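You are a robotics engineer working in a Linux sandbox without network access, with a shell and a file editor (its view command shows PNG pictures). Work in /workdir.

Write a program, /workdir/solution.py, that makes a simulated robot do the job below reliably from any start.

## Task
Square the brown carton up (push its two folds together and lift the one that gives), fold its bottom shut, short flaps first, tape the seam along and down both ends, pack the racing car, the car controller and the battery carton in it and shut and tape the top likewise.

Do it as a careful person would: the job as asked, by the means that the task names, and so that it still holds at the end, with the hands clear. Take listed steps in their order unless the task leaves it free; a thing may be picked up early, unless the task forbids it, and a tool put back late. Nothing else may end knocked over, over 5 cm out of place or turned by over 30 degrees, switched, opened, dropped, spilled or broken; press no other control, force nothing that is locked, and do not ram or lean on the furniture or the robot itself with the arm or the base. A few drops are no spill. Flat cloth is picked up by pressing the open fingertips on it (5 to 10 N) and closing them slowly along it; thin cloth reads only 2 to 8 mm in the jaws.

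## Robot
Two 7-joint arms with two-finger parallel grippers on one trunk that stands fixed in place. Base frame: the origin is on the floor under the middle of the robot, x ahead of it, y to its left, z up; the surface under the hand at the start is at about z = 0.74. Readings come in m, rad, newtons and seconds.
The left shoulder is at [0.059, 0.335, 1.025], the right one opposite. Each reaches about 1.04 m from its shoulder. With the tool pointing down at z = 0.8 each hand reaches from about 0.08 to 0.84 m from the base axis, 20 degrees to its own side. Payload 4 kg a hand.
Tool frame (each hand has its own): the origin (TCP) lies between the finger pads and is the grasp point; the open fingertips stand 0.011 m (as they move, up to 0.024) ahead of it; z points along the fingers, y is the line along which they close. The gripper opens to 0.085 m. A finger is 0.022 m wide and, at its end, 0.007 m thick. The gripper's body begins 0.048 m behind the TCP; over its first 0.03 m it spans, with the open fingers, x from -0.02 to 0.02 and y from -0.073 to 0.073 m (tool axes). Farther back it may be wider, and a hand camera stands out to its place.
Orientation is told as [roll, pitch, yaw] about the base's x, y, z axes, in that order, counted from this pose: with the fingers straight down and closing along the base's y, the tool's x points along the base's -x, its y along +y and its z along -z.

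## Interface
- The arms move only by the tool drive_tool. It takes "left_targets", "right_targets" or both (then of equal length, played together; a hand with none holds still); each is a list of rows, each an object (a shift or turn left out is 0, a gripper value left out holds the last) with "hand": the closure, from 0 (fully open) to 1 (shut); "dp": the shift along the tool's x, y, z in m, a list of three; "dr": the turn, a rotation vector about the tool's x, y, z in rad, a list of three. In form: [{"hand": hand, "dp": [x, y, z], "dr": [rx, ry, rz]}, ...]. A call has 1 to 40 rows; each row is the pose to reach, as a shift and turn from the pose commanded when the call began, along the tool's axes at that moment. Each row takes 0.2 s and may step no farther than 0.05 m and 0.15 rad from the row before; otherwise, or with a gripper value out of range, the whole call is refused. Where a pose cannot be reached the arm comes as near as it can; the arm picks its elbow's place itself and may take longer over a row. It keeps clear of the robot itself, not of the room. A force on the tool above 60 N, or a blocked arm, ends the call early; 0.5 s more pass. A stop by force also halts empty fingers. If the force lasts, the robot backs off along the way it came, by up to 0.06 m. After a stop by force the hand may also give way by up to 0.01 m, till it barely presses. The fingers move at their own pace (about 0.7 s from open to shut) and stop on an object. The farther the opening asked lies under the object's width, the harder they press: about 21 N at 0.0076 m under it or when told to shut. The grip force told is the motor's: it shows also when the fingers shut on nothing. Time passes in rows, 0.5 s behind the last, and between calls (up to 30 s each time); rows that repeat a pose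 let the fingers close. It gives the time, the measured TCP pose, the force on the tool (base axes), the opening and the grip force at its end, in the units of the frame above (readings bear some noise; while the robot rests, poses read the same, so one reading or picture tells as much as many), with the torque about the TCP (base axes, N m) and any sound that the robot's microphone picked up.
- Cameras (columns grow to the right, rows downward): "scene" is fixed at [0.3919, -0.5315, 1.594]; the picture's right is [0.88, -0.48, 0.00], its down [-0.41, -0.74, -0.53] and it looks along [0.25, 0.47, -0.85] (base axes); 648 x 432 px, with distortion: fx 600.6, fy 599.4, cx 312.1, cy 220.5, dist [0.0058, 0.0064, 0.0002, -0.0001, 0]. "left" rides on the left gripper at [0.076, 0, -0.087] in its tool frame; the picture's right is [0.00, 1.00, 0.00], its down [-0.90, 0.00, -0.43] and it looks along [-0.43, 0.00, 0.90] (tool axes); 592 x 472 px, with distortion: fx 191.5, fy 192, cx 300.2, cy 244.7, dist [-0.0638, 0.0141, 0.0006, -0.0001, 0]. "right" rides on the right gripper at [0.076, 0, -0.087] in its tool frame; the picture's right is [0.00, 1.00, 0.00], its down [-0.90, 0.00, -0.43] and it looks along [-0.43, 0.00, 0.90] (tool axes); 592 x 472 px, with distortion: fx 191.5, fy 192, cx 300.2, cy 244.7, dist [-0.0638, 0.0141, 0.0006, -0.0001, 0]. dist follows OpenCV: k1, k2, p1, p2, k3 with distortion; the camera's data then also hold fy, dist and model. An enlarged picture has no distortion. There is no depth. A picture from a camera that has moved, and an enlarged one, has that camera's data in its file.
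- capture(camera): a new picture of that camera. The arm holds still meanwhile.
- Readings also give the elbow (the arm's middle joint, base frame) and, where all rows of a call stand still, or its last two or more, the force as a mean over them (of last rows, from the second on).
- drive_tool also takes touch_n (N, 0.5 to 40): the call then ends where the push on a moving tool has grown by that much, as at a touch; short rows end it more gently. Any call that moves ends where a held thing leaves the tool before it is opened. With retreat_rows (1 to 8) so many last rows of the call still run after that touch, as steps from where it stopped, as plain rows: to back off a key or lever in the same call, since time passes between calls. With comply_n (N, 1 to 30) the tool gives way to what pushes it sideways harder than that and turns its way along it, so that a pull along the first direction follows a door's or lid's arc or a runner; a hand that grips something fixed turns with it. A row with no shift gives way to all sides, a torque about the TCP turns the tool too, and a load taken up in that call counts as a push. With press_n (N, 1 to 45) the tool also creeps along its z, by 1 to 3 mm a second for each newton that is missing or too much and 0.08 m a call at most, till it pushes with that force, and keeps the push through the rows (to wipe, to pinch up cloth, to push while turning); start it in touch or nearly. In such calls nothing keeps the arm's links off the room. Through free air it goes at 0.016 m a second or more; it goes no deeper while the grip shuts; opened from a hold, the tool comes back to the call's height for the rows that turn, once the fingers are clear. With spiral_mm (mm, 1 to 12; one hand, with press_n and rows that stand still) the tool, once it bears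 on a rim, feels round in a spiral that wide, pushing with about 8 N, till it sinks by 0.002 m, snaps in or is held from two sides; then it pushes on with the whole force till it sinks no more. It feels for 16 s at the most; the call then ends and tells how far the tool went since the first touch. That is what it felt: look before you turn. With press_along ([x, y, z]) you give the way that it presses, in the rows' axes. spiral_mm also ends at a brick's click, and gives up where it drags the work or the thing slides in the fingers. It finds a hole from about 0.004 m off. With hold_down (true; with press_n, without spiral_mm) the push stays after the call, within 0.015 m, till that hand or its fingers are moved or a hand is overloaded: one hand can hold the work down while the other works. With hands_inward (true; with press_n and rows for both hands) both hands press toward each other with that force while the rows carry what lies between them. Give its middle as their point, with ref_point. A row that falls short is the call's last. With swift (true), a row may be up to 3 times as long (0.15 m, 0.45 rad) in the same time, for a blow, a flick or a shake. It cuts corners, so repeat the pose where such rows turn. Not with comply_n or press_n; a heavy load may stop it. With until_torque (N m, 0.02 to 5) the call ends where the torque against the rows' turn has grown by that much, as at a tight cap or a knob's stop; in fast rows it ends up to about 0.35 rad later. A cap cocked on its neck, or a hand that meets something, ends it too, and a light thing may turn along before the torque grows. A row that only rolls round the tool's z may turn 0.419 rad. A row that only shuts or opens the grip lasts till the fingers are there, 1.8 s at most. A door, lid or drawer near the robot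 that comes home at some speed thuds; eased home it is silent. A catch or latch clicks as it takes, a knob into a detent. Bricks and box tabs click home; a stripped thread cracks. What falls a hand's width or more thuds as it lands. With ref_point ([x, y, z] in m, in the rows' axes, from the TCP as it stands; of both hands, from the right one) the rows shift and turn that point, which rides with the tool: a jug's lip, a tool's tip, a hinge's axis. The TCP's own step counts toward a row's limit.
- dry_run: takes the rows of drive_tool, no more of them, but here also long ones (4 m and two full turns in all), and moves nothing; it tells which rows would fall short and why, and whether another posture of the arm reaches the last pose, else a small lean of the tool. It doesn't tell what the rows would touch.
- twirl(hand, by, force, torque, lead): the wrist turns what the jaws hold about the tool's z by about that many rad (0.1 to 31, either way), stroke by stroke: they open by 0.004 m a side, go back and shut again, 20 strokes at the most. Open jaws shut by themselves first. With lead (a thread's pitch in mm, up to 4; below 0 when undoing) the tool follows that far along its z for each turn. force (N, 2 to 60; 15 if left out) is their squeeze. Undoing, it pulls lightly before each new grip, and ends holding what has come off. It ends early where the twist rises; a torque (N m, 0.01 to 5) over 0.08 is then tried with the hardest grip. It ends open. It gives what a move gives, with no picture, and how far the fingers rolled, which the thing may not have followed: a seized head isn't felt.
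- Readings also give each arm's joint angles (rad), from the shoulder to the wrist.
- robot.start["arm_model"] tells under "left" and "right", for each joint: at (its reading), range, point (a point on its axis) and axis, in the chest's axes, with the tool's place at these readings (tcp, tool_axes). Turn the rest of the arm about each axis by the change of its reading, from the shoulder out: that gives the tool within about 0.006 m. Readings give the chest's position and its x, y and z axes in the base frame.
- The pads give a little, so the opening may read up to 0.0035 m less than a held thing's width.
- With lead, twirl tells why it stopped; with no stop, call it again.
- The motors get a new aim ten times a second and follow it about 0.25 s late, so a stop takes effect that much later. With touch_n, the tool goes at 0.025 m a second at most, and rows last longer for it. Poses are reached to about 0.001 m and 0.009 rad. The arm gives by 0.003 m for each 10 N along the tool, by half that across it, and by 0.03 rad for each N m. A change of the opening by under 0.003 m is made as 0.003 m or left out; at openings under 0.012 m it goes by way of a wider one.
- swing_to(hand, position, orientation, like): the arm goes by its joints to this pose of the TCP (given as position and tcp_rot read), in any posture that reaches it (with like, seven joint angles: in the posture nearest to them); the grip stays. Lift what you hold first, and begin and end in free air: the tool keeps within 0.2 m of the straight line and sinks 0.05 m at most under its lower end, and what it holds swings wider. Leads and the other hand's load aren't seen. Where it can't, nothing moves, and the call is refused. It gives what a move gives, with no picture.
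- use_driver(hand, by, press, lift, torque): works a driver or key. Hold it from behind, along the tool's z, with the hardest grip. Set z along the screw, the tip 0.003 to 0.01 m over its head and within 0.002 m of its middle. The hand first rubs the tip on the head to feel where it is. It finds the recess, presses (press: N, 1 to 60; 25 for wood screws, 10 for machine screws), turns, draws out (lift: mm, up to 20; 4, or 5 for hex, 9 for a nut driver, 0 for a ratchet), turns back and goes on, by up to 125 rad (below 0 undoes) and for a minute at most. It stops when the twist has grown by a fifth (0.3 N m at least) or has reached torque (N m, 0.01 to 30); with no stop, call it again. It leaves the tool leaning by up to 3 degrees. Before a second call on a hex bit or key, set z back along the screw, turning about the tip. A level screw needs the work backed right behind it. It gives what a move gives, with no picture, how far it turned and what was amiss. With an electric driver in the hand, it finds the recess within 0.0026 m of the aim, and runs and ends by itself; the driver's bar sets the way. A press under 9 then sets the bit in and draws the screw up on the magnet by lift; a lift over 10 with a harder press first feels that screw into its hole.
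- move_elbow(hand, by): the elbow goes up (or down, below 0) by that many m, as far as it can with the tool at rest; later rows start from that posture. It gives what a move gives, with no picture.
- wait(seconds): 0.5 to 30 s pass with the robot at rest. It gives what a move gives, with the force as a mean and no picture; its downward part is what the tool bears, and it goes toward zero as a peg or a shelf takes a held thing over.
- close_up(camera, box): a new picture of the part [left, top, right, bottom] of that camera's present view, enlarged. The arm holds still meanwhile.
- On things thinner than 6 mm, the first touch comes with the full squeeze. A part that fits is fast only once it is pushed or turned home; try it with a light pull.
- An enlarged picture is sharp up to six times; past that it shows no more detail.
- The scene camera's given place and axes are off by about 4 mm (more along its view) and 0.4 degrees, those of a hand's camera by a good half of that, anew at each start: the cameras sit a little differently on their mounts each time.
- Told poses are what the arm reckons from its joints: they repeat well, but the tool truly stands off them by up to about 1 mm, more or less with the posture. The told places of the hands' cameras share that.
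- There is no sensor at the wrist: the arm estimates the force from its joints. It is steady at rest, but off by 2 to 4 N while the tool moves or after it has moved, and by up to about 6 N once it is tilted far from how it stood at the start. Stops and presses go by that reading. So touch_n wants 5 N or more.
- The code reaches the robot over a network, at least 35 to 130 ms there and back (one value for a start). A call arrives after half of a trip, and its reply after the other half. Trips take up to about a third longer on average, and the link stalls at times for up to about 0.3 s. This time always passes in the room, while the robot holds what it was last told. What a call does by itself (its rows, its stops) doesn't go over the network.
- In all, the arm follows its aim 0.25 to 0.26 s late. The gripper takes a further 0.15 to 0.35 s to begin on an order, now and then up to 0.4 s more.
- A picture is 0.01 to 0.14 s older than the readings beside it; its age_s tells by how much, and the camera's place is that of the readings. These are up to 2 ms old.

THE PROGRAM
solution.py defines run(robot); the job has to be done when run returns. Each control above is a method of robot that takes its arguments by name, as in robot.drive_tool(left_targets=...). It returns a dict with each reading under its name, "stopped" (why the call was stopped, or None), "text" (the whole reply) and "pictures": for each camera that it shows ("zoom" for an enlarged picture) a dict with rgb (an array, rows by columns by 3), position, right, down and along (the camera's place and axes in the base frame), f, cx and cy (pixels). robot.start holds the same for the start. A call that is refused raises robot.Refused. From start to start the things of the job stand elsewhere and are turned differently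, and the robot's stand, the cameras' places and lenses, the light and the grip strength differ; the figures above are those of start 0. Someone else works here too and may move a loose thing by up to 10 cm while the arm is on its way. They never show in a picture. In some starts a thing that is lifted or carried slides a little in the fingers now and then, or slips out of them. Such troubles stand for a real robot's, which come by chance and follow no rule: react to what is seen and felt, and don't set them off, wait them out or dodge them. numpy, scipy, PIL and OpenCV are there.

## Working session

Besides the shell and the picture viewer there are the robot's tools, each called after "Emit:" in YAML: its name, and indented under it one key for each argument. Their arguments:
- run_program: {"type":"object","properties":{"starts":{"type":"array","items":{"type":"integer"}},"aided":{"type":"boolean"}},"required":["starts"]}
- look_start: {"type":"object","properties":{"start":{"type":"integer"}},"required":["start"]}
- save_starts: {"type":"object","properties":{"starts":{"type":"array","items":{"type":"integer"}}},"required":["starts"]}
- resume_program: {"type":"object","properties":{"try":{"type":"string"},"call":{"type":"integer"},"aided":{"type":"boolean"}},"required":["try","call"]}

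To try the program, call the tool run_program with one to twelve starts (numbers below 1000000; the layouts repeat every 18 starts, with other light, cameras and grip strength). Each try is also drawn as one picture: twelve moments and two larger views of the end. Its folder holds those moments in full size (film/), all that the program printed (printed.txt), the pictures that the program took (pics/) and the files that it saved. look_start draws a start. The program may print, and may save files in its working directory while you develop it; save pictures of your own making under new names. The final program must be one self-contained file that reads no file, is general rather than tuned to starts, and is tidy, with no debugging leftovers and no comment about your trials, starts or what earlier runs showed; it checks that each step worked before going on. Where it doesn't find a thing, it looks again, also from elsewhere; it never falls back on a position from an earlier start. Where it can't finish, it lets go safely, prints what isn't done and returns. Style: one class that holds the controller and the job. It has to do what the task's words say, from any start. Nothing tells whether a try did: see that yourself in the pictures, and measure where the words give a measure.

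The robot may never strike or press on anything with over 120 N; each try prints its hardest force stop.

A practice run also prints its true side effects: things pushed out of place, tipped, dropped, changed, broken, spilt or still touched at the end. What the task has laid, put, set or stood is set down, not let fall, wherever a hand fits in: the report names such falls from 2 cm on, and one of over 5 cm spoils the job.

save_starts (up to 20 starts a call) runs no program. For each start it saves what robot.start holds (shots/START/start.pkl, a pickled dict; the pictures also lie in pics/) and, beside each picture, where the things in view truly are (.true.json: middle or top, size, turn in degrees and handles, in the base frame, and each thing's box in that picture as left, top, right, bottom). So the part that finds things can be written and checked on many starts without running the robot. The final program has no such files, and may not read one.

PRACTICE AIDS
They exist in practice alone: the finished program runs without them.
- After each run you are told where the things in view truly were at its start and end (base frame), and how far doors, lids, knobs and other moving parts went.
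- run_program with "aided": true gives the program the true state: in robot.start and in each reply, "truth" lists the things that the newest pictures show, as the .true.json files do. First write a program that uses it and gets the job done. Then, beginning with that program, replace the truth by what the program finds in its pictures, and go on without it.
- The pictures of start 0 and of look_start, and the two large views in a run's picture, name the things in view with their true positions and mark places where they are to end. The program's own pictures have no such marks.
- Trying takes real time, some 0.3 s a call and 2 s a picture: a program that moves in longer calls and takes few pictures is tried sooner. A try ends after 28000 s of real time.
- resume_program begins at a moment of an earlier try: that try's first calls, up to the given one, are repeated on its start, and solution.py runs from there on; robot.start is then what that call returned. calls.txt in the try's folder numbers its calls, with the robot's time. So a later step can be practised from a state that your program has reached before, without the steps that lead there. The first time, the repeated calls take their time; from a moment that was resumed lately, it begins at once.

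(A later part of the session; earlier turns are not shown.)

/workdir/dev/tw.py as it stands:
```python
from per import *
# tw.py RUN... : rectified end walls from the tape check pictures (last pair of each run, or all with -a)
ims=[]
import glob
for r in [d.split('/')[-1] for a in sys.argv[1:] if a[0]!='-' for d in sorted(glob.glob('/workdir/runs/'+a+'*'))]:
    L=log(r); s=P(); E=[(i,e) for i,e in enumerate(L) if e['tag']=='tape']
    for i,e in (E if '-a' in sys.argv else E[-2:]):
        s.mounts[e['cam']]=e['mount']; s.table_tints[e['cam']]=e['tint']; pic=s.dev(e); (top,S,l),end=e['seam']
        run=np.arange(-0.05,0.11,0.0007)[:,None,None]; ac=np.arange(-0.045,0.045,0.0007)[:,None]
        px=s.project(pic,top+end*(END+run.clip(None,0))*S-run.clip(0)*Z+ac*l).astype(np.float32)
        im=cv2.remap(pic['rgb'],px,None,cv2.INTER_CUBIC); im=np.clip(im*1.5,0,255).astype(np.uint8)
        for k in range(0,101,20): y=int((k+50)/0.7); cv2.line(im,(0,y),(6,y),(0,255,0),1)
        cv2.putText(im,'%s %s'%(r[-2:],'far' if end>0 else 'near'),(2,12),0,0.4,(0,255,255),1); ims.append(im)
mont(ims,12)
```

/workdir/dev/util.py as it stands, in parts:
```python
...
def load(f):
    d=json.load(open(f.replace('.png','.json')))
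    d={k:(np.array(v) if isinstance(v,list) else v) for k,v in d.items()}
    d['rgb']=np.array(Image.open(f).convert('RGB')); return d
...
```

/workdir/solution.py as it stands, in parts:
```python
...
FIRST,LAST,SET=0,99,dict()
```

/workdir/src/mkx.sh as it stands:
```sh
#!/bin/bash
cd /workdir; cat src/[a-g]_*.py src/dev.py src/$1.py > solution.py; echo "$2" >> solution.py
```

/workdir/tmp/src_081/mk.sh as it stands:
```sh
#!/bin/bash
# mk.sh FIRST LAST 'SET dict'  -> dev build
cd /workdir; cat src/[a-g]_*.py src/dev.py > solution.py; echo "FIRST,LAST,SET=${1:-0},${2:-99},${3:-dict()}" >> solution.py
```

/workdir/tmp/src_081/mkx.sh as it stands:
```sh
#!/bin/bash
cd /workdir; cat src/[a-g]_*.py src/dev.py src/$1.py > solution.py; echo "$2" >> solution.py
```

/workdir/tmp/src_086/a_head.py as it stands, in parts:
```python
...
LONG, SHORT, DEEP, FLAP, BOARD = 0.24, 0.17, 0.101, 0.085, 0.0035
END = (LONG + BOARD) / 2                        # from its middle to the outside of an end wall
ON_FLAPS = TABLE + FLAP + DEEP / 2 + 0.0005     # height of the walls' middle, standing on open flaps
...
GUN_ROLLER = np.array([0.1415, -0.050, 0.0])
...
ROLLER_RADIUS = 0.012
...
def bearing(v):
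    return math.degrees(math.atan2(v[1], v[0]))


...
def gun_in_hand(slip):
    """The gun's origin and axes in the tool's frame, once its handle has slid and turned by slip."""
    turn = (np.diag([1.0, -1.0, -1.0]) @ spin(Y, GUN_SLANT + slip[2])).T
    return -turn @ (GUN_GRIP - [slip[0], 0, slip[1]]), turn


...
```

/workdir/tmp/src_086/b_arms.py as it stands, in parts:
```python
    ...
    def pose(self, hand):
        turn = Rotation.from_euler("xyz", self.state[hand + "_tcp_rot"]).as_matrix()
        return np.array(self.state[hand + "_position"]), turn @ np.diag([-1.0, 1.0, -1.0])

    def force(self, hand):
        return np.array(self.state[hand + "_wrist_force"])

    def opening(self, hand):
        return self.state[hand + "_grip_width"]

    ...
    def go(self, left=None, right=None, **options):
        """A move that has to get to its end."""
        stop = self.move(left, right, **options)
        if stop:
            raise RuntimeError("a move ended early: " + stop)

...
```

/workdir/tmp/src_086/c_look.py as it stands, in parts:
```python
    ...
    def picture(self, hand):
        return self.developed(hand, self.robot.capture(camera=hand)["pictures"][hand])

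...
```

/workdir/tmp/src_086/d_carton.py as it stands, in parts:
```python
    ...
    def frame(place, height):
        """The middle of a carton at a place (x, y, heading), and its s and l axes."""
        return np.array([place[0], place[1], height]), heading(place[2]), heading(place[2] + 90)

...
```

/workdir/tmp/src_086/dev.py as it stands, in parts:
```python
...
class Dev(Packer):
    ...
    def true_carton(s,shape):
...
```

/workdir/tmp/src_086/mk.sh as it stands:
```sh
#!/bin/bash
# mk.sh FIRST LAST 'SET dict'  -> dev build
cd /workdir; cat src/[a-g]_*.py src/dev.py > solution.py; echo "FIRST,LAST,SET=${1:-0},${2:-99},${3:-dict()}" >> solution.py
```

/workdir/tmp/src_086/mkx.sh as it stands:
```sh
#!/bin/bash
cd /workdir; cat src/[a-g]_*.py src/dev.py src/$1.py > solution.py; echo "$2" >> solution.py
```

```bash
cd /workdir; sed -n '/STEP tape/,/STEP turn/p' runs/087_start104/dev.txt | cut -c1-200; grep -n -E "pressed|wall L|corner" runs/087_start104/dev.txt | tail -3;  cd dev; python3 tw.py -a 087_start104
```

```text
t304 STEP tape
t304    presses L [-0.5  0.  17. ] R [-0.1 -3.  -0.6] w 51.2 0.0 
t305 see #25 bottom up 0.500 -0.145 19 True err [ 0.7  0.4 -0.1] sc 1.06 [ 8. 12. 12. 12.] -1.0 wall 91 z 0.876 bt=2
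t309 see #26 gun 0.570 -0.628 25 err ? mis 1.0
t312    hover [93.2  0.2] L [-0.7  0.2 17.3] R [0.1 1.1 1.4] w 51.6 51.6 
t312 hover #27 tape gun True err [-0.5 -0.3 -0.4]
t317    took L [-0.3 -0.1 16.8] R [ 0.1 -0.5  3.6] w 51.6 22.1 
t317 inhand #28 [ 2.  -4.   0.6] mis 0.4 err [-2.7 -0.1 -2.5] true beta 0.0
t326 inhand #29 [ 3.  -4.9  0.4] mis 0.3 err [-1.8  0.2 -2.1] true beta 0.3
t329 inhand #30 [ 2.4 -3.5  1.3] mis 0.3 err [-1.2 -0.2 -3.5] true beta 0.6
t330    pressed L [-0.6  0.1 17. ] R [ 5.1 -3.8 -5.4] w 51.6 22.3 
t333    wall L [-0.6  0.  17. ] R [ 3.7 -3.8 -6.1] w 51.6 22.3 
t335    corner L [-0.3  0.1 16.5] R [ 4.  -3.8 -0.9] w 51.6 22.1 rip
t338    top L [-0.2 -0.3 16.8] R [ 3.5 -5.   3.8] w 51.6 28.1 rip
t344    top2 L [-1.3 -1.3 -1.3] R [ 2.1 -6.8 -0.1] w 59.5 23.6 rip, rip, rip
t350    edge L [-3.7  1.3 14.2] R [ 1.5 -6.6  0.8] w 51.2 23.2 rip
t350 inhand #31 [ 5.2 -5.2  2.9] mis 0.3 err [-2.   3.  -1.1] true beta 3.6
t352    round L [-3.6  1.1 13.9] R [ 0.1 -6.7 -4.2] w 51.2 22.1 
t354    in L [-3.4  0.9 13.7] R [-3.6 -8.6 -5.7] w 51.2 22.8 rip
t356    down L [-3.4  1.1 14. ] R [-3.3 -6.9 -4.4] w 51.2 23.6 rip
t357    cut50 L [-3.4  1.1 13.9] R [-2.9 -6.3 -6.1] w 51.2 22.8 snap
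t364    off L [-0.7 -0.1 -0.8] R [ 0.4 -3.9 -4.3] w 60.4 22.3 
t367 inhand #32 [ 8.3 -2.8  4.4] mis 0.5 err [-2.  -1.  -3.6] true beta 4.6
t386 see #33 bottom up 0.496 -0.144 19 True err [-2.8  0.4  0.1] sc 1.37 [ 9. 10. 12. 12.] -0.7 wall 91 z 0.876 
t390 tape #34 -1 True [19. 23. 30. 40. 50. 55. 62. 58. 55.]
t394 tape #35 1 False [61. 58. 52. 47. 36. 24.  2.  0. -0.]
t396 tape #36 1 False [55. 51. 43. 34. 25. 20.  3.  1. -1.]
t396 TROUBLE the tape does not cover the seam and both ends []
t403 STEP tape
t412    presses L [-2.4 -0.9 14.6] R [ 0.2 -0.1 -0.1] w 63.1 19.9 
t416 see #38 bottom up 0.501 -0.144 19 True err [ 2.7  1.8 -0.4] sc 1.08 [ 7. 11. 11. 12.] -1.5 wall 91 z 0.876 bt=2
t420 see #39 gun 0.572 -0.629 25 err [-1.2 -1.6 -0.3] mis 1.1
t423    hover [92.6 -0.1] L [-1.4  1.3 10.5] R [ 0.2 -1.   2. ] w 70.8 51.6 
t423 hover #40 tape gun True err [-1.2 -1.6 -0.3]
t428    took L [-1.4  1.3 10.6] R [ 0.3 -2.1  4. ] w 70.8 22.1 
t428 inhand #41 [ 2.2 -3.8  0.7] mis 0.3 err [-2.8 -0.7 -2.6] true beta 0.2
t437   STOP [('tape_far_wall', 1238)] stopped in row 10 (right hand): the held thin
t437 TROUBLE a move ended early: the tape gun slipped out of the fingers [('tape', 1462), ('tape_far_wall', 1238)]
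t443 STEP tape
t450 see #43 gun 0.598 -0.246 32 err ? mis 1.2
t452 see #44 gun 0.598 -0.246 32 err ? mis 1.3
t454 see #45 gun 0.598 -0.246 32 err ? mis 1.1
t457    hover [88.4  0. ] L [-2.  -0.1  0.1] R [-1.2 -0.1  1.7] w 68.8 52.0 
t457 hover #46 tape gun True err [-1.7 -2.   0.1]
t462    took L [-2.1 -0.1  0. ] R [-0.1 -1.5  3.8] w 68.8 22.1 
t466    hanging L [-1.8  0.1  0.4] R [-0.2  0.3 -3.3] w 68.8 22.1 
t474    laid L [-0.4  0.2  0.5] R [-3.7  1.1 14.7] w 68.8 22.1 
t480 see #47 gun 0.564 -0.529 35 err [-1.5 -0.6  0.3] mis 1.4
t489    presses L [-1.1  1.  13.9] R [-0.6 -1.2  0.7] w 71.2 0.0 
t493 see #48 bottom up 0.499 -0.132 29 False err [  7.7 -11.3   0. ] sc 0.64 [ 0.  3.  5. 12.] -1.0 wall 91 z 0.876 
t494 see #49 bottom up 0.495 -0.120 27 True err [ 3.5  0.7 -1.4] sc 0.64 [ 5.  9. 10. 10.] -0.8 wall 91 z 0.876 
t498 see #50 gun 0.563 -0.530 35 err [-1.7 -2.   0. ] mis 1.4
t501    hover [93.1  0.2] L [-0.6  1.3 14.8] R [-0.9 -1.6  0.2] w 71.2 52.0 
t501 hover #51 tape gun True err [-1.7 -2.   0. ]
t506    took L [-0.3  1.  14.5] R [-0.5 -1.4  3.5] w 71.2 22.3 
t506 inhand #52 [ 3.7 -4.7 -0.1] mis 0.3 err [-2.9  0.5 -1.9] true beta 0.1
t515 inhand #53 [ 4.3 -4.3  1.1] mis 0.3 err [-3.1  0.3 -3.1] true beta 1.4
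t518 inhand #54 [ 4.2 -3.9  1.7] mis 0.3 err [-2.6  0.6 -4. ] true beta 1.4
t519    pressed L [-0.5  1.  14.5] R [ 5.3 -2.5 -3.5] w 71.6 22.3 
t522    wall L [-0.5  0.9 14.5] R [ 4.7 -3.1 -4.1] w 71.6 22.3 
t524    corner L [-0.5  1.1 14.7] R [ 3.8 -3.  -1.1] w 71.2 22.1 rip
t527    top L [-0.3  0.9 14.5] R [ 3.1 -4.1  4.2] w 71.2 29.5 
t529   STOP [('leave_flaps', 1266)] stopped in row 3 (left hand): the held thing 
t535    top2 L [-0.8  0.2 -0.4] R [ 2.  -6.3  3.4] w 60.4 24.0 rip rip, rip
t542    edge L [-1.4  2.6 15.3] R [ 0.5 -4.9  0.4] w 51.2 23.6 rip
t542 inhand #55 [ 2.7 -6.  -0.4] mis 0.3 err [-4.   2.7 -2.1] true beta -0.1
t544    round L [-1.   2.3 15. ] R [ 0.3 -5.2  3.6] w 51.2 24.8 
t545    in L [-1.1  2.2 15. ] R [-1.  -6.7  1.7] w 51.2 25.2 
t547    down L [-0.9  2.1 15.1] R [ 0.2 -4.6  3.8] w 51.2 30.7 rip
t549    cut50 L [-0.4  1.4 15. ] R [-2.2 -5.9  5.2] w 51.2 33.6 rip
t550    cut53 L [-0.5  1.4 15.3] R [ 0.  -4.7  6.4] w 50.8 34.3 rip
t551    cut56 L [-0.3  1.4 14.9] R [-1.2 -4.8  5.6] w 50.8 35.2 
t551    cut59 L [-0.4  1.4 14.9] R [-0.4 -5.3  8.2] w 50.8 36.4 
t554   STOP [('tape_near_wall', 1290)] stopped in row 3 (left hand): the held thing 
t555   STOP [('tape_near_wall', 1290)] stopped in row 1 (left hand): the held thing 
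t561    off L [-0.7  0.2  0.9] R [ 1.6 -6.4 -4.4] w 60.0 22.3 snap
t563 inhand #56 [ 5.4 -3.7 -2.9] mis 0.5 err [-4.7 -1.4 -3.6] true beta -3.6
t582 see #57 bottom up 0.492 -0.119 29 True err [1.  0.2 0.1] sc 1.31 [ 8. 12. 12. 12.] -1.4 wall 91 z 0.876 
t586 tape #58 -1 True [64. 61. 62. 62. 64. 68. 61. 58. 55.]
t590 tape #59 1 False [59. 59. 58. 56. 46. 31. -1.  0. -0.]
t591 tape #60 1 False [56. 56. 53. 43. 30. 18.  0. -0.  0.]
t591 TROUBLE the tape does not cover the seam and both ends []
t598 STEP tape
t606    presses L [-3.3  1.8 14.5] R [-1.2 -0.7  1.8] w 71.6 19.9 
t610 see #62 bottom up 0.493 -0.119 29 True err [ 0.9  1.  -0.1] sc 1.04 [ 7. 11. 12. 12.] -1.1 wall 91 z 0.876 
t614 see #63 gun 0.570 -0.631 25 err [-2.3 -2.5 -0.3] mis 1.2
t617    hover [96.4  1.4] L [-3.1  1.1 14.7] R [-0.4 -1.4  1.3] w 71.6 52.0 
t617 hover #64 tape gun True err [-2.3 -2.5 -0.3]
t622    took L [-3.   1.  14.6] R [ 0.2 -0.5  3. ] w 71.6 22.1 
t622 inhand #65 [ 6.6 -2.7 -0.1] mis 0.4 err [-3.8 -0.2 -3.2] true beta -0.6
t632 inhand #66 None mis 14.5 
t632 TROUBLE the tape gun has slid too far in the fingers [('tape', 1462), ('tape_far_wall', 1239)]
t635   STOP [('take_gun_away', 1224)] right hand out of reach, approached as far as the arm can: row 3 (row 3: joint 6 at its end (1 is at the shoulder); short by 0.022 m and 0.0 rad)
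t638 inhand #68 None mis 9.6 
t658 STEP tape
t660    presses L [-3.2  1.9 24.6] R [ 1.5 -0.5  1.8] w 73.2 74.8 
t664 see #69 bottom up 0.494 -0.121 28 True err [ 1.2  1.8 -0.2] sc 0.98 [ 7. 11. 12. 12.] -1.0 wall 91 z 0.876 bt=3
t668 see #70 gun 0.653 -0.591 25 err [-2.9 -1.9  0. ] mis 1.2
t669 see #71 gun 0.655 -0.589 25 err [-1.5  0.   0.1] mis 1.2
t672    hover [96.   0.6] L [-2.1  1.7 24.2] R [-0.6  0.1  1.8] w 73.2 52.4 
t672 hover #72 tape gun True err [-1.5  0.   0.1]
t677    took L [-2.3  1.6 24.3] R [ 0.6 -0.8  0.4] w 73.6 22.1 
t677 inhand #73 [ 2.5 -3.7  0.3] mis 0.4 err [-7.6  0.3 -2.1] true beta -0.1
t687 inhand #74 [ 3.8 -8.3  0.1] mis 0.3 err [-2.7  0.5 -2.3] true beta 0.4
t689   STOP [('tape_far_wall', 1240)] right hand out of reach, approached as far as the arm can: row 8 (row 8: joint 4, 6 at its end (1 is at the shoulder); short by 0.005 m and 0.035 rad)
t689 TROUBLE a move ended early: right hand out of reach, approached as far as the arm can: row 8 (row 8: joint 4, 6 at its end (1 is at the shoulder); short by 0.005 m and 0.035 rad) [('tape', 1462),
t692   STOP [('take_gun_away', 1223)] right hand out of reach, approached as far as the arm can: row 1 (row 1: joint 4, 6 at its end (1 is at the shoulder); short by 0.013 m and 0.0 rad)
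t695   STOP [('take_gun_away', 1224)] right hand out of reach, approached as far as the arm can: row 4 (row 4: joint 6 at its end (1 is at the shoulder); short by 0.008 m and 0.017 rad)
t699 inhand #76 [13.9 -3.6  1.9] mis 0.4 err [-3.2 -1.2 -2.8] true beta 1.0
t701   STOP [('return_gun', 1215)] stopped in row 5 (right hand): the held thing
t711 STEP tape
t719 see #77 gun 0.460 -0.471 4 err [-1.5 -0.6 -0.6] mis 1.2
t721 see #78 gun 0.460 -0.470 5 err [-1.8 -0.2 -0.2] mis 3.4
t722 see #79 gun 0.460 -0.470 5 err [-1.6 -0.1 -0.2] mis 2.7
t725    hover [89.1  0.6] L [-1.7  0.8 -1.4] R [-1.   0.1  0.1] w 69.6 52.0 rip snap
t725 hover #80 tape gun True err [-1.6 -0.1 -0.2]
t730    took L [-1.2  0.7 -1.7] R [-1.3  0.9  4.5] w 69.6 22.1 
t732    hanging L [-1.6  0.7 -1.6] R [-0.6 -0.2 -3.4] w 69.6 22.1 
t738    laid L [-2.2  1.6 -0.8] R [-0.6 -2.   6.2] w 69.6 22.1 
t744 see #81 gun 0.563 -0.529 35 err [-1.8 -0.7  0.1] mis 1.3
t753    presses L [-2.5  2.4 14.8] R [ 0.4 -0.1  0.6] w 72.5 0.0 
t757 see #82 bottom up 0.494 -0.122 28 True err [ 2.1  1.4 -0.5] sc 0.96 [ 6. 10. 11. 12.] -1.1 wall 91 z 0.876 bt=2
t761 see #83 gun 0.564 -0.528 35 err [-1.2 -0.5  0.1] mis 1.3
t764    hover [93.2  0.2] L [-2.6  1.  14.1] R [-1.8 -0.9  1.1] w 72.0 52.0 
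t764 hover #84 tape gun True err [-1.2 -0.5  0.1]
t769    took L [-2.7  0.6 14.1] R [-1.6 -1.2  4.5] w 72.0 22.1 
t769 inhand #85 [ 3.3 -6.3 -0.8] mis 0.4 err [-3.4 -0.5 -0.8] true beta 0.2
t779 inhand #86 [ 4.3 -4.7  0.5] mis 0.3 err [-3.1  0.2 -3.9] true beta 0.7
t782 inhand #87 [ 3.7 -3.4  1.5] mis 0.3 err [-2.1 -0.  -5.2] true beta 0.9
t784    pressed L [-2.8  0.8 14.3] R [ 4.9 -2.5 -3.7] w 72.0 22.3 
t786    wall L [-2.8  0.8 14. ] R [ 5.4 -3.7 -4.2] w 72.0 22.8 rip
t788    corner L [-2.3  0.9 13.5] R [ 3.1 -1.8 -1.2] w 72.0 22.1 rip
t791    top L [-2.2  0.5 13.7] R [ 0.8 -3.2  3.3] w 72.0 28.1 rip
t792   STOP [('leave_flaps', 1266)] stopped in row 3 (left hand): the held thing 
t799    top2 L [-0.7  0.7 -0.5] R [ 1.5 -4.6  2. ] w 60.4 23.6 rip rip, rip, rip
t805    edge L [-2.5  1.2 14.7] R [ 1.4 -5.1  0.3] w 51.2 23.2 rip
t805 inhand #88 [ 0.1 -6.  -1.3] mis 0.3 err [-3.7  2.5 -3.7] true beta -0.9
t807    round L [-2.5  1.2 14.7] R [-1.3 -7.4  3.8] w 51.2 24.8 
t808    in L [-2.5  1.1 14.6] R [-1.7 -6.   3. ] w 51.2 24.8 
t810    down L [-2.4  1.1 14.5] R [-0.1 -5.5  5.8] w 51.2 30.4 rip
t812    cut50 L [-1.9  0.5 14. ] R [-0.9 -6.   7.1] w 51.6 33.6 rip
t813    cut53 L [-1.9  0.7 14.1] R [-1.8 -5.3  6.1] w 51.6 34.0 
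t814    cut56 L [-2.   0.6 14.3] R [-2.4 -6.5  8.2] w 51.6 34.8 
t815    cut59 L [-1.8  0.7 13.9] R [-2.2 -6.1 10.6] w 51.6 34.8 
t820    off L [-0.6  1.1 -0.9] R [-0.1 -5.  -5.5] w 60.4 22.1 snap
t823 inhand #89 [ 2.9 -5.  -3.1] mis 0.4 err [-3.9 -0.4 -4.4] true beta -3.1
t843 see #90 bottom up 0.492 -0.120 28 True err [ 1.6  1.5 -0.3] sc 1.38 [ 9. 11. 12. 12.] -0.8 wall 91 z 0.876 
t847 tape #91 -1 True [63. 61. 61. 60. 64. 68. 63. 61. 59.]
t850 tape #92 1 True [68. 67. 64. 57. 46. 33. 80. 79. 76.]
t850 STEP turn
t1078 STEP tape
t1078    presses L [-1.7  3.1 17.4] R [-0.5  1.9  0.5] w 49.2 0.0 
t1080 see #115 shut 0.506 -0.142 19 True err [ 0.5  0.3 -0.7] sc 1.18 [ 5. 12. 12. 12.] -0.6 wall 91 z 0.792 
t1083 see #116 gun 0.578 -0.625 25 err [-1.3 -1.1  0.3] mis 1.0
t1086    hover [93.4 -0.7] L [-2.   3.4 17.9] R [-2.6 -0.2  0.4] w 49.2 52.4 
t1086 hover #117 tape gun True err [-1.3 -1.1  0.3]
t1091    took L [-1.7  2.9 17.2] R [-2.1 -0.1  3. ] w 49.2 22.1 
t1091 inhand #118 [ 1.6 -4.4  0.7] mis 0.3 err [-2.9 -0.1 -3.8] true beta 0.2
t1100 inhand #119 [ 6.2 -6.9  3.3] mis 0.3 err [-0.4 -0.  -2.1] true beta 3.4
t1102 inhand #120 [ 5.4 -5.7  4. ] mis 0.3 err [-0.6  0.5 -3.5] true beta 3.3
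t1104    pressed L [-1.9  3.  17.3] R [ 5.3 -4.3 -4. ] w 49.2 22.3 rip
t1106    wall L [-1.8  2.9 17.3] R [ 4.4 -4.3 -5.7] w 49.2 22.8 rip
t1108    corner L [-1.8  2.9 17.3] R [ 3.  -4.2 -4.3] w 49.2 22.1 
t1111    top L [-1.6  2.9 17.1] R [ 3. -5.  4.] w 49.2 22.1 rip, rip
t1117    top2 L [-0.9 -0.2 -0.3] R [ 1.1 -5.1  2.4] w 60.4 22.3 rip, rip, rip
t1123    edge L [-4.3  4.8 15.2] R [ 1.1 -6.5 -0.6] w 51.2 22.3 rip
t1123 inhand #121 [ 5.  -7.4  2. ] mis 0.3 err [-1.4  0.7 -1.9] true beta 2.2
t1126    round L [-3.9  4.4 14.5] R [-1.1 -5.2 -4.2] w 51.2 22.1 
t1128    in L [-3.3  4.2 14.7] R [-5.  -6.6 -5. ] w 50.8 23.2 rip
t1130    down L [-3.3  4.2 14.8] R [-5.  -6.5 -3.6] w 50.8 23.6 rip, snap, rip
t1132    cut50 L [-3.1  4.1 14.5] R [-3.2 -5.4 -4. ] w 50.8 22.8 snap
t1137    off L [-2.2  0.7  0.9] R [ 0.1 -3.7 -4.4] w 60.0 22.3 
t1139   STOP [('return_gun', 1212)] stopped in row 8 (right hand): the held thing
t1139 TROUBLE a move ended early: the tape gun slipped out of the fingers [('tape', 1465), ('return_gun', 1212)]
t1146 STEP tape
t1153 see #123 gun 0.530 -0.409 -19 err [-1.9 -1.4 -0.4] mis 2.3
t1155 see #124 gun 0.530 -0.409 -19 err [-2.1 -0.6  0. ] mis 1.1
t1156 see #125 gun 0.530 -0.408 -19 err [-2.4 -0.3  0. ] mis 1.3
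t1158    hover [88.   0.1] L [-2.   0.3 -0.6] R [-0.7  1.7  1.6] w 60.0 51.6 
t1158 hover #126 tape gun True err [-2.4 -0.3  0. ]
t1163    took L [-1.8 -0.4 -0.4] R [-0.5  0.8  3.8] w 60.0 22.1 
t1167    hanging L [-2.  -0.1 -0.2] R [-0.4  0.5 -5. ] w 60.0 22.1 
t1173    laid L [-1.1 -0.2 -0.4] R [-2.4  0.8  5.6] w 60.0 22.1 
t1179 see #127 gun 0.563 -0.528 35 err [-2.1 -1.1  0.1] mis 1.3
t1180 see #128 gun 0.564 -0.528 35 err [-1.4 -1.1  0.2] mis 1.3
t1184    hover [92.6  0.8] L [-1.1  0.  -1.2] R [-1.4 -1.9  1.2] w 60.0 52.4 
t1184 hover #129 tape gun True err [-1.4 -1.1  0.2]
t1188    took L [-1.2  0.  -1.1] R [-0.9 -1.7  4. ] w 60.0 22.1 
t1188 inhand #130 [ 2.  -4.9 -0.2] mis 0.4 err [-1.8 -0.3 -2.2] true beta 0.1
t1195 inhand #131 [ 2.2 -4.3  1.2] mis 0.4 err [-1.7 -0.8 -2.9] true beta 0.9
t1209 see #132 shut 0.506 -0.143 19 True err [ 0.2  0.1 -0.7] sc 1.29 [10. 11. 11. 12.] -0.3 wall 91 z 0.792 
t1212 tape #133 -1 True [25. 30. 37. 45. 54. 62. 59. 56. 54.]
t1217 tape #134 1 True [67. 63. 59. 50. 39. 25. 76. 72. 70.]
254:t1104    pressed L [-1.9  3.  17.3] R [ 5.3 -4.3 -4. ] w 49.2 22.3 rip
255:t1106    wall L [-1.8  2.9 17.3] R [ 4.4 -4.3 -5.7] w 49.2 22.8 rip
256:t1108    corner L [-1.8  2.9 17.3] R [ 3.  -4.2 -4.3] w 49.2 22.1 
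```

View /workdir/tmp/m.png

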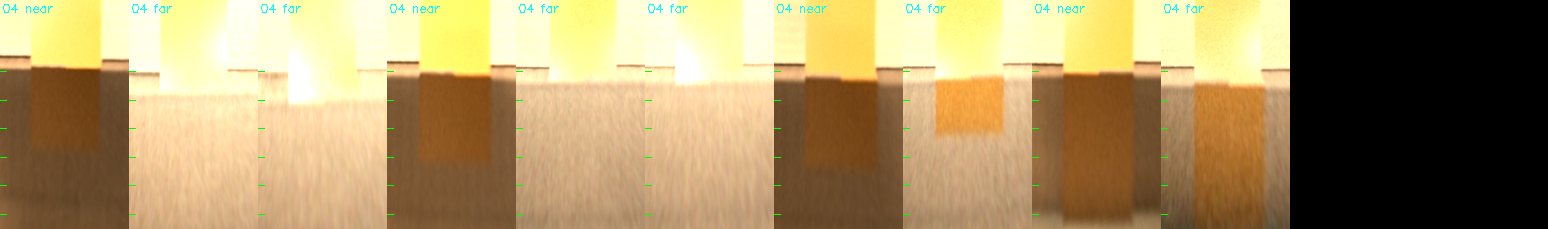

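```bash
cd /workdir; cat dev/per.py; cat dev/rs.py; cat dev/mv.py
```

```text
import sys,glob,time; sys.path.insert(0,'/workdir/dev')
from logs import *
exec(''.join(open(f).read() for f in sorted(glob.glob('/workdir/src/[a-g]_*.py'))))
np.set_printoptions(precision=1,suppress=True,linewidth=170)
class P(Packer):
    def __init__(s,L=None,quiet=True):
        class R: start=pickle.load(open('/workdir/shots/0/start.pkl','rb'))
        Packer.__init__(s,R); s.w=0; s.notes=[]
        if L is not None and 'mount' in L[0]:
            for h,idx in (('left',(0,2)),('right',(1,3))): s.calibrate(h,[s.dev(L[i]) for i in idx])
    def note(s,t): s.notes.append(t)
    def opening(s,h): return s.w
    def pose(s,h): return s.e['pose'][h] if hasattr(s,'e') else Packer.pose(s,h)
    def dev(s,e): s.e=e; s.w=e['w'][e['cam']]; return s.developed(e['cam'],e['pic'])
def true_carton(T,shape):
    t=T.get('brown carton back wall'); A=np.array
    if t is None: return None
    if shape=='flat':
        ax=t['axis']; d=unit([ax[1],-ax[0],0]); c=A(t['pivot'])+0.205*d; return (c[0],c[1],bearing(d))
    a=unit(t['axis']); P=A(t['pivot']); v=A(t['centre'])-P
    d=Rotation.from_rotvec(a*0.00175/0.12).as_matrix()@unit(v-a*(v@a)); th=180-t['now']
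    u=-cos(th)*d+sin(th)*np.cross(d,a); C=P+0.12*d-0.085*u
    return (C[0],C[1],bearing(d))
def err(p,t,per=180): return 'None' if p is None else '?' if t is None else str(np.array([(p[0]-t[0])*1e3,(p[1]-t[1])*1e3,wrap(p[2]-t[2],per)]))
def txy(t): return t and (*t['centre'][:2],t['yaw'])
def crop(s,pic,P3,r=45,k=3,mask=None):
    u,v=np.clip(s.project(pic,np.array(P3)),[r,r],[592-r,472-r]).astype(int); im=pic['rgb'][v-r:v+r,u-r:u+r]
    im=cv2.resize(im,None,fx=k,fy=k,interpolation=cv2.INTER_CUBIC)
    if mask is not None:
        m=cv2.resize(mask[v-r:v+r,u-r:u+r].astype(np.uint8),None,fx=k,fy=k,interpolation=cv2.INTER_NEAREST)
        cv2.drawContours(im,cv2.findContours(m,cv2.RETR_LIST,cv2.CHAIN_APPROX_NONE)[0],-1,(0,255,0),1)
    return im
# rs.py RUN T FIRST LAST ['extra SET items'] [xN 'extra line'] : dev build that resumes RUN at time T; prints the call number
import sys,pickle,glob,re,subprocess,numpy as np
d='/workdir/runs/'+sys.argv[1]; T=float(sys.argv[2]); L=pickle.load(open(d+'/log.pkl','rb'))
calls=[(int(l.split()[0]),float(l.split()[1])) for l in open(d+'/calls.txt') if l[0].isdigit()]
call=[c for c in calls if c[1]<=T+0.06][-1]
def lit(x):
    if isinstance(x,dict): return '{'+','.join('%r:%s'%(k,lit(v)) for k,v in x.items())+'}'
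    if isinstance(x,np.ndarray): return 'np.array(%s)'%np.round(x.astype(float),5).tolist()
    if isinstance(x,(tuple,list)): return '('+''.join(lit(v)+',' for v in x)+')'
    return repr(round(float(x),4)) if isinstance(x,(float,np.floating)) else repr(x)
fix=lambda p: p if p is None or len(p)<4 or not isinstance(p[3],(bool,np.bool_)) else (*p[:3],'hub' if p[3] else 'plate')
last={c:[e for e in L if e['cam']==c][-1] for c in('left','right')}
nxt=next((e for e in L if e['t']>T),L[-1]); places=dict(nxt['places']); places['tape gun']=fix(places.get('tape gun'))
home=next((fix(e['places']['tape gun']) for e in L if e['tag']=='inhand' and e['t']<=T),None)
parked=sorted([n for n in places if n not in('carton','tape gun') and places[n] and abs(places[n][0]-.375)<1e-6],key=lambda n:-places[n][1]) if int(sys.argv[3])==0 else None
if parked is None:
    P=next(e for e in L if 'carton' in e['places'])['places']; parked=sorted([n for n in P if n not in('carton','tape gun')],key=lambda n:-P[n][1])
S='dict(mounts=%s,table_tints=%s,places=%s,gun_home=%s,parked=%r,%s)'%(lit({c:last[c]['mount'] for c in last}),lit({c:last[c]['tint'] for c in last}),lit(places),lit(home),parked,sys.argv[5] if len(sys.argv)>5 else '')
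if len(sys.argv)>6: subprocess.run(['/workdir/src/mkx.sh',sys.argv[6],'FIRST,LAST,SET=%s,%s,%s\n%s'%(sys.argv[3],sys.argv[4],S,sys.argv[7] if len(sys.argv)>7 else '')])
else: subprocess.run(['/workdir/src/mk.sh',sys.argv[3],sys.argv[4],S])
print('call',call,lit(places),parked)
import sys,pickle,glob,numpy as np
np.set_printoptions(precision=1,suppress=True,linewidth=200)
d=glob.glob('/workdir/runs/%s*'%sys.argv[1])[0]; M=pickle.load(open(d+'/moves.pkl','rb')); t0,t1=float(sys.argv[2]),float(sys.argv[3]); what=sys.argv[4] if len(sys.argv)>4 else 'F'
for m in M:
    if t0<=m['t']<=t1:
        o='%.1f %s:%s'%(m['t'],*(m['where'][0] if m['where'] else ('',''))); 
        for h in ('left','right'):
            if 'F' in what: o+=' %s%s w%.0f'%(h[0].upper(),m['F'][h],m['w'][h]*1e3)
            if 'p' in what: o+=' p'+np.array2string(m['pose'][h][0]*1e3,precision=0)
            if 'e' in what: o+=' e'+np.array2string((m['pose'][h][0]-m['rows'][-1][h][0])*1e3,precision=0)
            if 'q' in what: o+=' q'+np.array2string(m['q'][h],precision=2)
        print(o,(m['stop'] or '')[:50],' '.join(l[7:] for l in m['text'].split('\n') if l.startswith('heard')))
```

```bash
cd /workdir/dev; cat > tack.py <<'EOF'
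# tack.py RUN.. : the push on the far wall (relative to the reading just before), and when the tape was first heard
import glob,sys,pickle,numpy as np,re
rows=[]
for d in sorted(sum((glob.glob('/workdir/runs/%s*'%a) for a in sys.argv[1:]),[])):
    try: M=pickle.load(open(d+'/moves.pkl','rb'))
    except Exception: continue
    idx=[i for i,m in enumerate(M) if m['where'] and m['where'][0][0]=='tape_far_wall']
    groups=[]
    for i in idx:
        if groups and i-groups[-1][-1]==1: groups[-1].append(i)
        else: groups.append([i])
    for g in groups:
        if len(g)<5: continue
        a,b,c,e=[M[i] for i in g[-4:]]
        u=a['rows'][-1]['right'][0]-b['rows'][-1]['right'][0]; u/=np.linalg.norm(u)
        f=[(m['F']['right']-a['F']['right'])@u for m in (b,c,e)]
        dev=[(m['pose']['right'][0]-m['rows'][-1]['right'][0])@u*1e3 for m in (a,b,c)]
        from scipy.spatial.transform import Rotation as R
        ang=[np.degrees(R.from_matrix(m['pose']['right'][1]@m['rows'][-1]['right'][1].T).as_rotvec()@np.cross([0,0,1],u)) for m in (a,b,c)]
        rip=['R' if 'rip' in m['text'].split('heard')[-1][:60] and 'heard' in m['text'] else '-' for m in (a,b,c,e)]
        gf=re.search(r'right[^\n]*grip_force[^\d]*([\d.]+)',b['text'])
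        rows.append((f[0],'%s z%.2f F %5.1f %5.1f %5.1f  dev %s ang %s w %.1f %.1f %s %s'%(d.split('/')[-1],b['pose']['right'][0][2],*f,np.round(dev,1),np.round(ang,1),b['w']['right']*1e3,c['w']['right']*1e3,''.join(rip),gf and gf[1])))
rows.sort()
print(len(rows))
for r in rows[:25]+rows[len(rows)//2:len(rows)//2+3]+rows[-5:]: print(r[1])
print('--- no rip at press'); [print(r[1]) for r in rows if re.search(r' .-.. \S+$',r[1])]
EOF
python3 tack.py 075 076 077 078 080 081 082 087; python3 - <<'EOF'
import pickle
M=pickle.load(open('/workdir/runs/087_start104/moves.pkl','rb'))
m=[m for m in M if m['where'] and m['where'][0][0]=='tape_far_wall']
print(m[2]['text'])
EOF
```

```text
84
075_start21 z1.06 F   2.4   4.1  -0.6  dev [0.3 2.4 2.2] ang [-0.4 -2.  -2.1] w 22.4 22.4 -RR- 31.1
087_start104 z1.06 F   3.3   2.5   1.8  dev [-0.8  1.2  1.2] ang [-0.  -1.2 -1.2] w 22.3 22.3 ---R 20.7
075_start29 z1.06 F   3.5   4.0   1.7  dev [0.3 2.  1.7] ang [-0.3 -1.5 -1.6] w 22.4 22.8 -RRR 24.0
081_start51 z1.06 F   3.7   3.9   2.4  dev [-0.3  2.3  2.7] ang [-0.2 -1.8 -1.9] w 22.3 22.9 -RRR 31.7
087_start101 z1.06 F   4.0   3.6   1.7  dev [0.5 2.4 2.5] ang [-0.2 -1.8 -1.8] w 22.4 22.9 -RRR 27.0
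075_start22 z1.06 F   4.1   1.9   1.8  dev [0.2 1.9 1.9] ang [-0.4 -1.7 -1.6] w 22.4 22.8 -RRR 20.2
075_start22 z0.98 F   4.2   2.0   1.8  dev [0.  2.1 1.3] ang [-0.2 -1.5 -1.2] w 22.8 23.2 -RRR 19.8
075_start21 z1.06 F   4.2   5.7   1.7  dev [0.3 2.1 1.7] ang [-0.4 -2.3 -2.3] w 22.4 22.4 -RR- 31.2
087_start105 z0.98 F   4.3   4.2   3.2  dev [-0.2  2.3  2.1] ang [-0.5 -2.1 -2.1] w 22.3 22.9 -RR- 22.3
082_start66 z1.06 F   4.4   4.6   2.4  dev [0.9 2.9 2.2] ang [-0.4 -2.  -2.1] w 21.8 22.6 -RR- 35.6
081_start54 z1.06 F   4.7   3.7   3.2  dev [0.1 1.8 2.4] ang [-0.3 -1.6 -1.7] w 22.7 22.7 -RRR 21.8
075_start21 z1.06 F   4.7   4.8   2.0  dev [0.5 2.5 2.7] ang [ 0.1 -1.9 -1.8] w 22.4 22.4 -RR- 31.0
082_start63 z1.06 F   4.8   5.0   1.6  dev [0.3 2.8 2.7] ang [-0.2 -1.6 -1.5] w 22.0 22.4 -RR- 28.4
081_start58 z0.98 F   4.9   5.4   3.6  dev [0.1 1.7 2.4] ang [-0.2 -1.9 -1.8] w 22.8 22.8 -RRR 27.4
087_start104 z1.06 F   4.9   3.6   4.0  dev [0.1 1.4 1.6] ang [-0.7 -2.  -2. ] w 22.3 22.3 ---R 20.4
087_start104 z1.06 F   5.0   4.9   3.7  dev [-1.6 -0.6  0.5] ang [-0.2 -1.7 -1.5] w 22.3 22.8 --RR 21.0
081_start50 z0.98 F   5.1   5.5   2.9  dev [-0.8  2.5  2.8] ang [-0.  -2.5 -2.5] w 22.4 22.4 -RRR 38.6
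087_start105 z1.06 F   5.2   5.3   2.4  dev [1.1 3.1 3.1] ang [-0.2 -1.7 -1.6] w 22.3 22.9 -RRR 22.4
081_start54 z0.98 F   5.2   4.7   3.8  dev [-0.5  2.1  2.3] ang [-0.5 -2.  -1.9] w 22.4 22.7 -RRR 21.7
075_start21 z1.06 F   5.2   5.8   2.6  dev [0.1 2.9 3.1] ang [-0.2 -2.1 -2.1] w 22.4 22.7 -RRR 31.0
082_start59 z1.06 F   5.3   6.0   2.9  dev [-0.   2.4  1.7] ang [-0.4 -2.3 -2.4] w 22.1 22.3 -RRR 33.0
082_start59 z0.98 F   5.3   6.9   3.9  dev [0.4 3.2 3.4] ang [-0.5 -2.3 -2.3] w 22.3 22.8 -RRR 33.3
087_start104 z0.98 F   5.5   4.5   3.3  dev [-0.8  2.2  1.8] ang [ 0.  -1.7 -1.6] w 22.3 22.8 -RR- 20.5
081_start50 z1.06 F   5.5   6.3   2.6  dev [-0.8  2.1  1.5] ang [-0.2 -2.4 -2.6] w 21.9 22.4 -RR- 39.0
081_start53 z1.06 F   5.6   6.5   4.4  dev [0.2 2.4 2.3] ang [-0.4 -2.  -2.2] w 22.5 22.5 -RR- 23.5
075_start32 z1.06 F   6.2   4.8   4.5  dev [-0.5  1.6  1.7] ang [-0.5 -2.2 -2.2] w 22.4 22.4 --RR 31.1
082_start67 z0.98 F   6.2   6.5   3.5  dev [0.6 3.5 2.7] ang [-0.6 -2.7 -2.9] w 22.2 22.2 -RRR 38.1
082_start60 z0.98 F   6.3   4.1   5.7  dev [0.2 2.5 2.8] ang [-0.1 -2.  -1.8] w 22.8 22.8 -RRR 25.4
081_start52 z0.98 F   8.3   6.4   4.1  dev [0.9 3.8 3.4] ang [-0.5 -2.6 -2.8] w 22.1 22.3 -RR- 36.7
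075_start20 z1.06 F   8.3   7.5   6.2  dev [0.6 2.8 2.7] ang [-0.2 -2.2 -2.3] w 22.4 22.4 -RRR 39.7
075_start24 z0.98 F   8.6   6.8   4.9  dev [0.3 3.5 3.6] ang [-0.2 -2.2 -2.4] w 22.3 22.3 -RRR 37.6
081_start57 z0.98 F   9.1   8.0   6.4  dev [-0.4  2.4  2.6] ang [-0.1 -1.8 -1.7] w 22.4 22.8 -RRR 24.5
081_start56 z1.06 F   9.8   6.4   5.5  dev [0.7 2.8 2.6] ang [-0.  -1.9 -1.7] w 22.3 22.3 -RR- 32.7
--- no rip at press
087_start104 z1.06 F   3.3   2.5   1.8  dev [-0.8  1.2  1.2] ang [-0.  -1.2 -1.2] w 22.3 22.3 ---R 20.7
087_start104 z1.06 F   4.9   3.6   4.0  dev [0.1 1.4 1.6] ang [-0.7 -2.  -2. ] w 22.3 22.3 ---R 20.4
087_start104 z1.06 F   5.0   4.9   3.7  dev [-1.6 -0.6  0.5] ang [-0.2 -1.7 -1.5] w 22.3 22.8 --RR 21.0
075_start24 z1.06 F   5.9   7.3   3.5  dev [0.8 3.2 3.3] ang [-0.4 -2.1 -2.2] w 22.3 22.3 --RR 37.5
082_start55 z1.06 F   6.1   5.7   3.2  dev [-0.2  2.1  2.3] ang [-0.7 -2.4 -2.4] w 22.4 22.4 --RR 30.7
082_start60 z1.06 F   6.2   4.8   5.0  dev [-0.1  1.7  1.8] ang [-0.3 -1.6 -1.6] w 22.8 22.8 --RR 26.1
087_start105 z1.06 F   6.2   4.4   5.3  dev [-0.9  0.8  1.2] ang [-0.1 -1.8 -1.8] w 22.3 22.9 --R- 22.9
075_start32 z1.06 F   6.2   4.8   4.5  dev [-0.5  1.6  1.7] ang [-0.5 -2.2 -2.2] w 22.4 22.4 --RR 31.1
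t: 330.4
left_position: [0.4467, -0.161, 0.9514]
left_tcp_rot: [-0.007, -0.351, 0.331]
left_wrist_force: [-0.6, 0.1, 17.0]
left_moment: [0.27, 0.01, 0.15]
left_grip_width: 0.0516
left_grip_force: 4.9
left_joint angles: [0.675, 0.981, -1.042, 1.045, 1.141, 1.581, 1.276]
left_elbow: [0.3361, 0.12, 1.2642]
right_position: [0.6471, -0.0913, 1.0621]
right_tcp_rot: [-0.127, -1.281, 2.021]
right_wrist_force: [5.1, -3.8, -5.4]
right_moment: [0.84, -0.43, 0.13]
right_grip_width: 0.0223
right_grip_force: 20.4
right_joint angles: [-0.138, 1.112, -0.257, 0.686, -0.988, 1.784, -1.244]
right_elbow: [0.432, -0.3879, 1.2121]
right joints allow a turn about the tool's z of: [1.745, -4.538]
chest position: [-0.0001, 0.0, 1.0248]
chest axes: [[1.0, 0.0, 0.0001], [0.0, 1.0, -0.0001], [-0.0001, 0.0001, 1.0]]
```

```bash
cd /workdir; cat src/mkx.sh; cat src/x1.py; python3 dev/mv.py 087_start104 316 340 Fe; grep -n -E " 32[6-9]\.| 33[0-3]\." runs/087_start104/calls.txt
```

```text
#!/bin/bash
cd /workdir; cat src/[a-g]_*.py src/dev.py src/$1.py > solution.py; echo "$2" >> solution.py
def roller(s,seam,tag):
    s.picture('right'); g=s.T.get('red tape gun'); top,S,L=seam
    if g is None: s.picture('scene'); g=s.T.get('red tape gun')
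    c=np.array(g['centre']); h=np.array(g['handles'][0]); 
    try: box='%.4f %.4f %.1f'%s.true_carton('x',s.place)
    except KeyError: box='?'
    f=lambda p:np.array([(p-top)@S+END,(p-top)@L,(p-top)[2]])*1e3
    p,R=s.pose('right'); o,G=s.gun_in_hand
    print('  ',tag,'c',f(c),'h',f(h),'c_exp',f(p+R@o),'roller_exp',f(p+R@(o+G@GUN_ROLLER)),box)
    F=s.force('right'); print('       F',np.array([F@S,F@L,F[2]+4.4]),'w%.1f'%(s.opening('right')*1e3),' '.join(x[7:] for x in s.sounds[getattr(s,'ns',0):])); s.ns=len(s.sounds)
    return g
def run(robot):
    s=Dev(robot); s.place=(0.4679,-0.1722,25.5); s.gun_home=(0.538,-0.478,-14.0)
    turn=(np.diag([1.0,-1.0,-1.0])@spin(Y,GUN_SLANT)).T; s.gun_in_hand=(-turn@GUN_GRIP,turn)
    seam=s.frame(s.place,ON_FLAPS+(DEEP+BOARD)/2); gun=partial(s.gun_at,seam); wall=-END-ROLLER_RADIUS
    try:
        print(roller(s,seam,'start'))
        s.go(right=gun(-END,0.016,26),step=0.005); roller(s,seam,'up')
        s.go(right=gun(wall-0.012,0.014,22),step=0.005); roller(s,seam,'out')
        s.go(right=gun(wall-0.012,-0.008,20),step=0.005); roller(s,seam,'round')
        s.go(right=gun(wall+0.005,-0.008,20),step=0.004); roller(s,seam,'in')
        for k in (0.02,0.032,0.044,0.056):
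            s.go(right=gun(wall+0.007,-k,20),step=0.005); roller(s,seam,'down')
        for a in (44,50,54,58):
            s.go(right=gun(wall+0.003,-0.056,a)); roller(s,seam,'cut%d'%a)
            if 'snap' in ' '.join(s.sounds): break
        s.go(right=gun(wall-0.025,-0.05,a),step=0.01); s.picture('scene')
    finally: pickle.dump(s.moves,open('moves.pkl','wb'))
317.3 take:876 L[-0.3 -0.1 16.8] w52 e[ 0. -2. 13.] R[ 0.1 -0.5  3.6] w22 e[ 1. -0.  2.]  
322.1 take_gun:1196 L[-0.6  0.2 17.1] w52 e[ 0. -2. 13.] R[ 0.8 -5.3 -5.2] w22 e[-0. -0. -1.]  
323.3 take_gun:1197 L[-0.6  0.1 17.1] w52 e[ 0. -2. 13.] R[-0.7 -5.8 -6.2] w22 e[-1.  0. -1.]  
326.5 tape_far_wall:1238 L[-0.5 -0.3 17.1] w52 e[ 0. -2. 13.] R[ 1.  -6.4 -5.5] w22 e[-0.  1. -0.]  
329.0 tape_far_wall:1240 L[-0.4 -0.1 16.8] w52 e[ 0. -2. 13.] R[ 0.6 -6.3 -4.2] w22 e[ 0. -0. -2.]  
330.4 tape_far_wall:1242 L[-0.6  0.1 17. ] w52 e[ 0. -2. 13.] R[ 5.1 -3.8 -5.4] w22 e[ 2. -1. -0.]  
333.0 tape_far_wall:1244 L[-0.6  0.  17. ] w52 e[ 0. -2. 13.] R[ 3.7 -3.8 -6.1] w22 e[ 2. -1.  0.]  
334.6 tape_far_wall:1246 L[-0.3  0.1 16.5] w52 e[ 0. -2. 13.] R[ 4.  -3.8 -0.9] w22 e[0. 1. 1.]  rip
338.0 tape_top:1253 L[-0.2 -0.3 16.8] w52 e[ 0. -2. 13.] R[ 3.5 -5.   3.8] w28 e[-0.  0.  4.]  rip
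339.9 leave_flaps:1266 L[-1.2 -1.  -1.4] w60 e[-0.  0.  0.] R[ 3.1 -5.2  5.8] w28 e[0. 1. 5.]  
150:150 326.5 s drive_tool
151:151 326.6 s capture
152:152 329.0 s drive_tool
153:153 329.0 s capture
154:154 330.4 s drive_tool
155:155 333.0 s drive_tool
```

```bash
cd /workdir; cat > src/x4.py <<'EOF'
def probe(s,seam,tag,F0=None):
    top,S,L=seam; s.picture('right'); g=s.T.get('red tape gun'); c=s.true_carton('x')
    if c is None or g is None: s.picture('scene'); c=c or s.true_carton('x'); g=g or s.T.get('red tape gun')
    p,R=s.pose('right'); o,G=gun_in_hand(s.gun_slip); f=lambda q:np.array([(q-top)@S-END,(q-top)@L,(q-top)[2]])*1e3
    tilt=np.degrees(Rotation.from_matrix(R@s.goal['right'][1].T).as_rotvec()@L)
    cs='?' if c is None else np.array([(np.r_[c[:2],0]-top)@S*1e3,(np.r_[c[:2],0]-top)@L*1e3,c[2]-bearing(S)])
    print(tag,'F%.1f'%(s.force('right')@S),'M%.2f'%(np.array(s.state['right_moment'])@L),'tilt%.1f'%tilt,'w%.1f'%(s.opening('right')*1e3),'roller',f(p+R@(o+G@GUN_ROLLER)),'gun err',f(np.array(g['centre']))-f(p+R@o),'carton',cs,' '.join(x[7:] for x in s.heard_log)); s.heard_log.clear()
def run(robot):
    s=Dev(robot)
    for k,v in SET.items(): setattr(s,k,v)
    seam=s.frame(s.places['carton'],ON_FLAPS+(DEEP+BOARD)/2); gun=partial(s.gun_at,seam); wall=END+ROLLER_RADIUS
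    probe(s,seam,'start')
    for d,z,a in PLAN:
        s.go(right=gun(wall-d/1e3,z/1e3,a),step=0.006); probe(s,seam,'d%d z%d a%d'%(d,z,a))
    pickle.dump(s.log,open('log.pkl','wb'))
EOF
python3 dev/rs.py 087_start104 329.0 4 5 'gun_slip=np.array([0.0004,0.0005,0.7])' x4 'PLAN=[(4,-48,90),(8,-48,90),(11,-48,90),(14,-48,90),(17,-48,90),(20,-48,90),(20,-36,90),(20,-24,90),(20,-12,90),(20,-2,90)]'
```

```text
call (153, 329.0) {'racing car':(0.375,0.49,0,),'car controller':(0.375,0.31,0,),'battery carton':(0.375,0.4,0,),'tape gun':(0.5705,-0.6283,24.6198,'plate',),'carton':(0.5001,-0.145,19.1552,)} ['racing car', 'battery carton', 'car controller']
```

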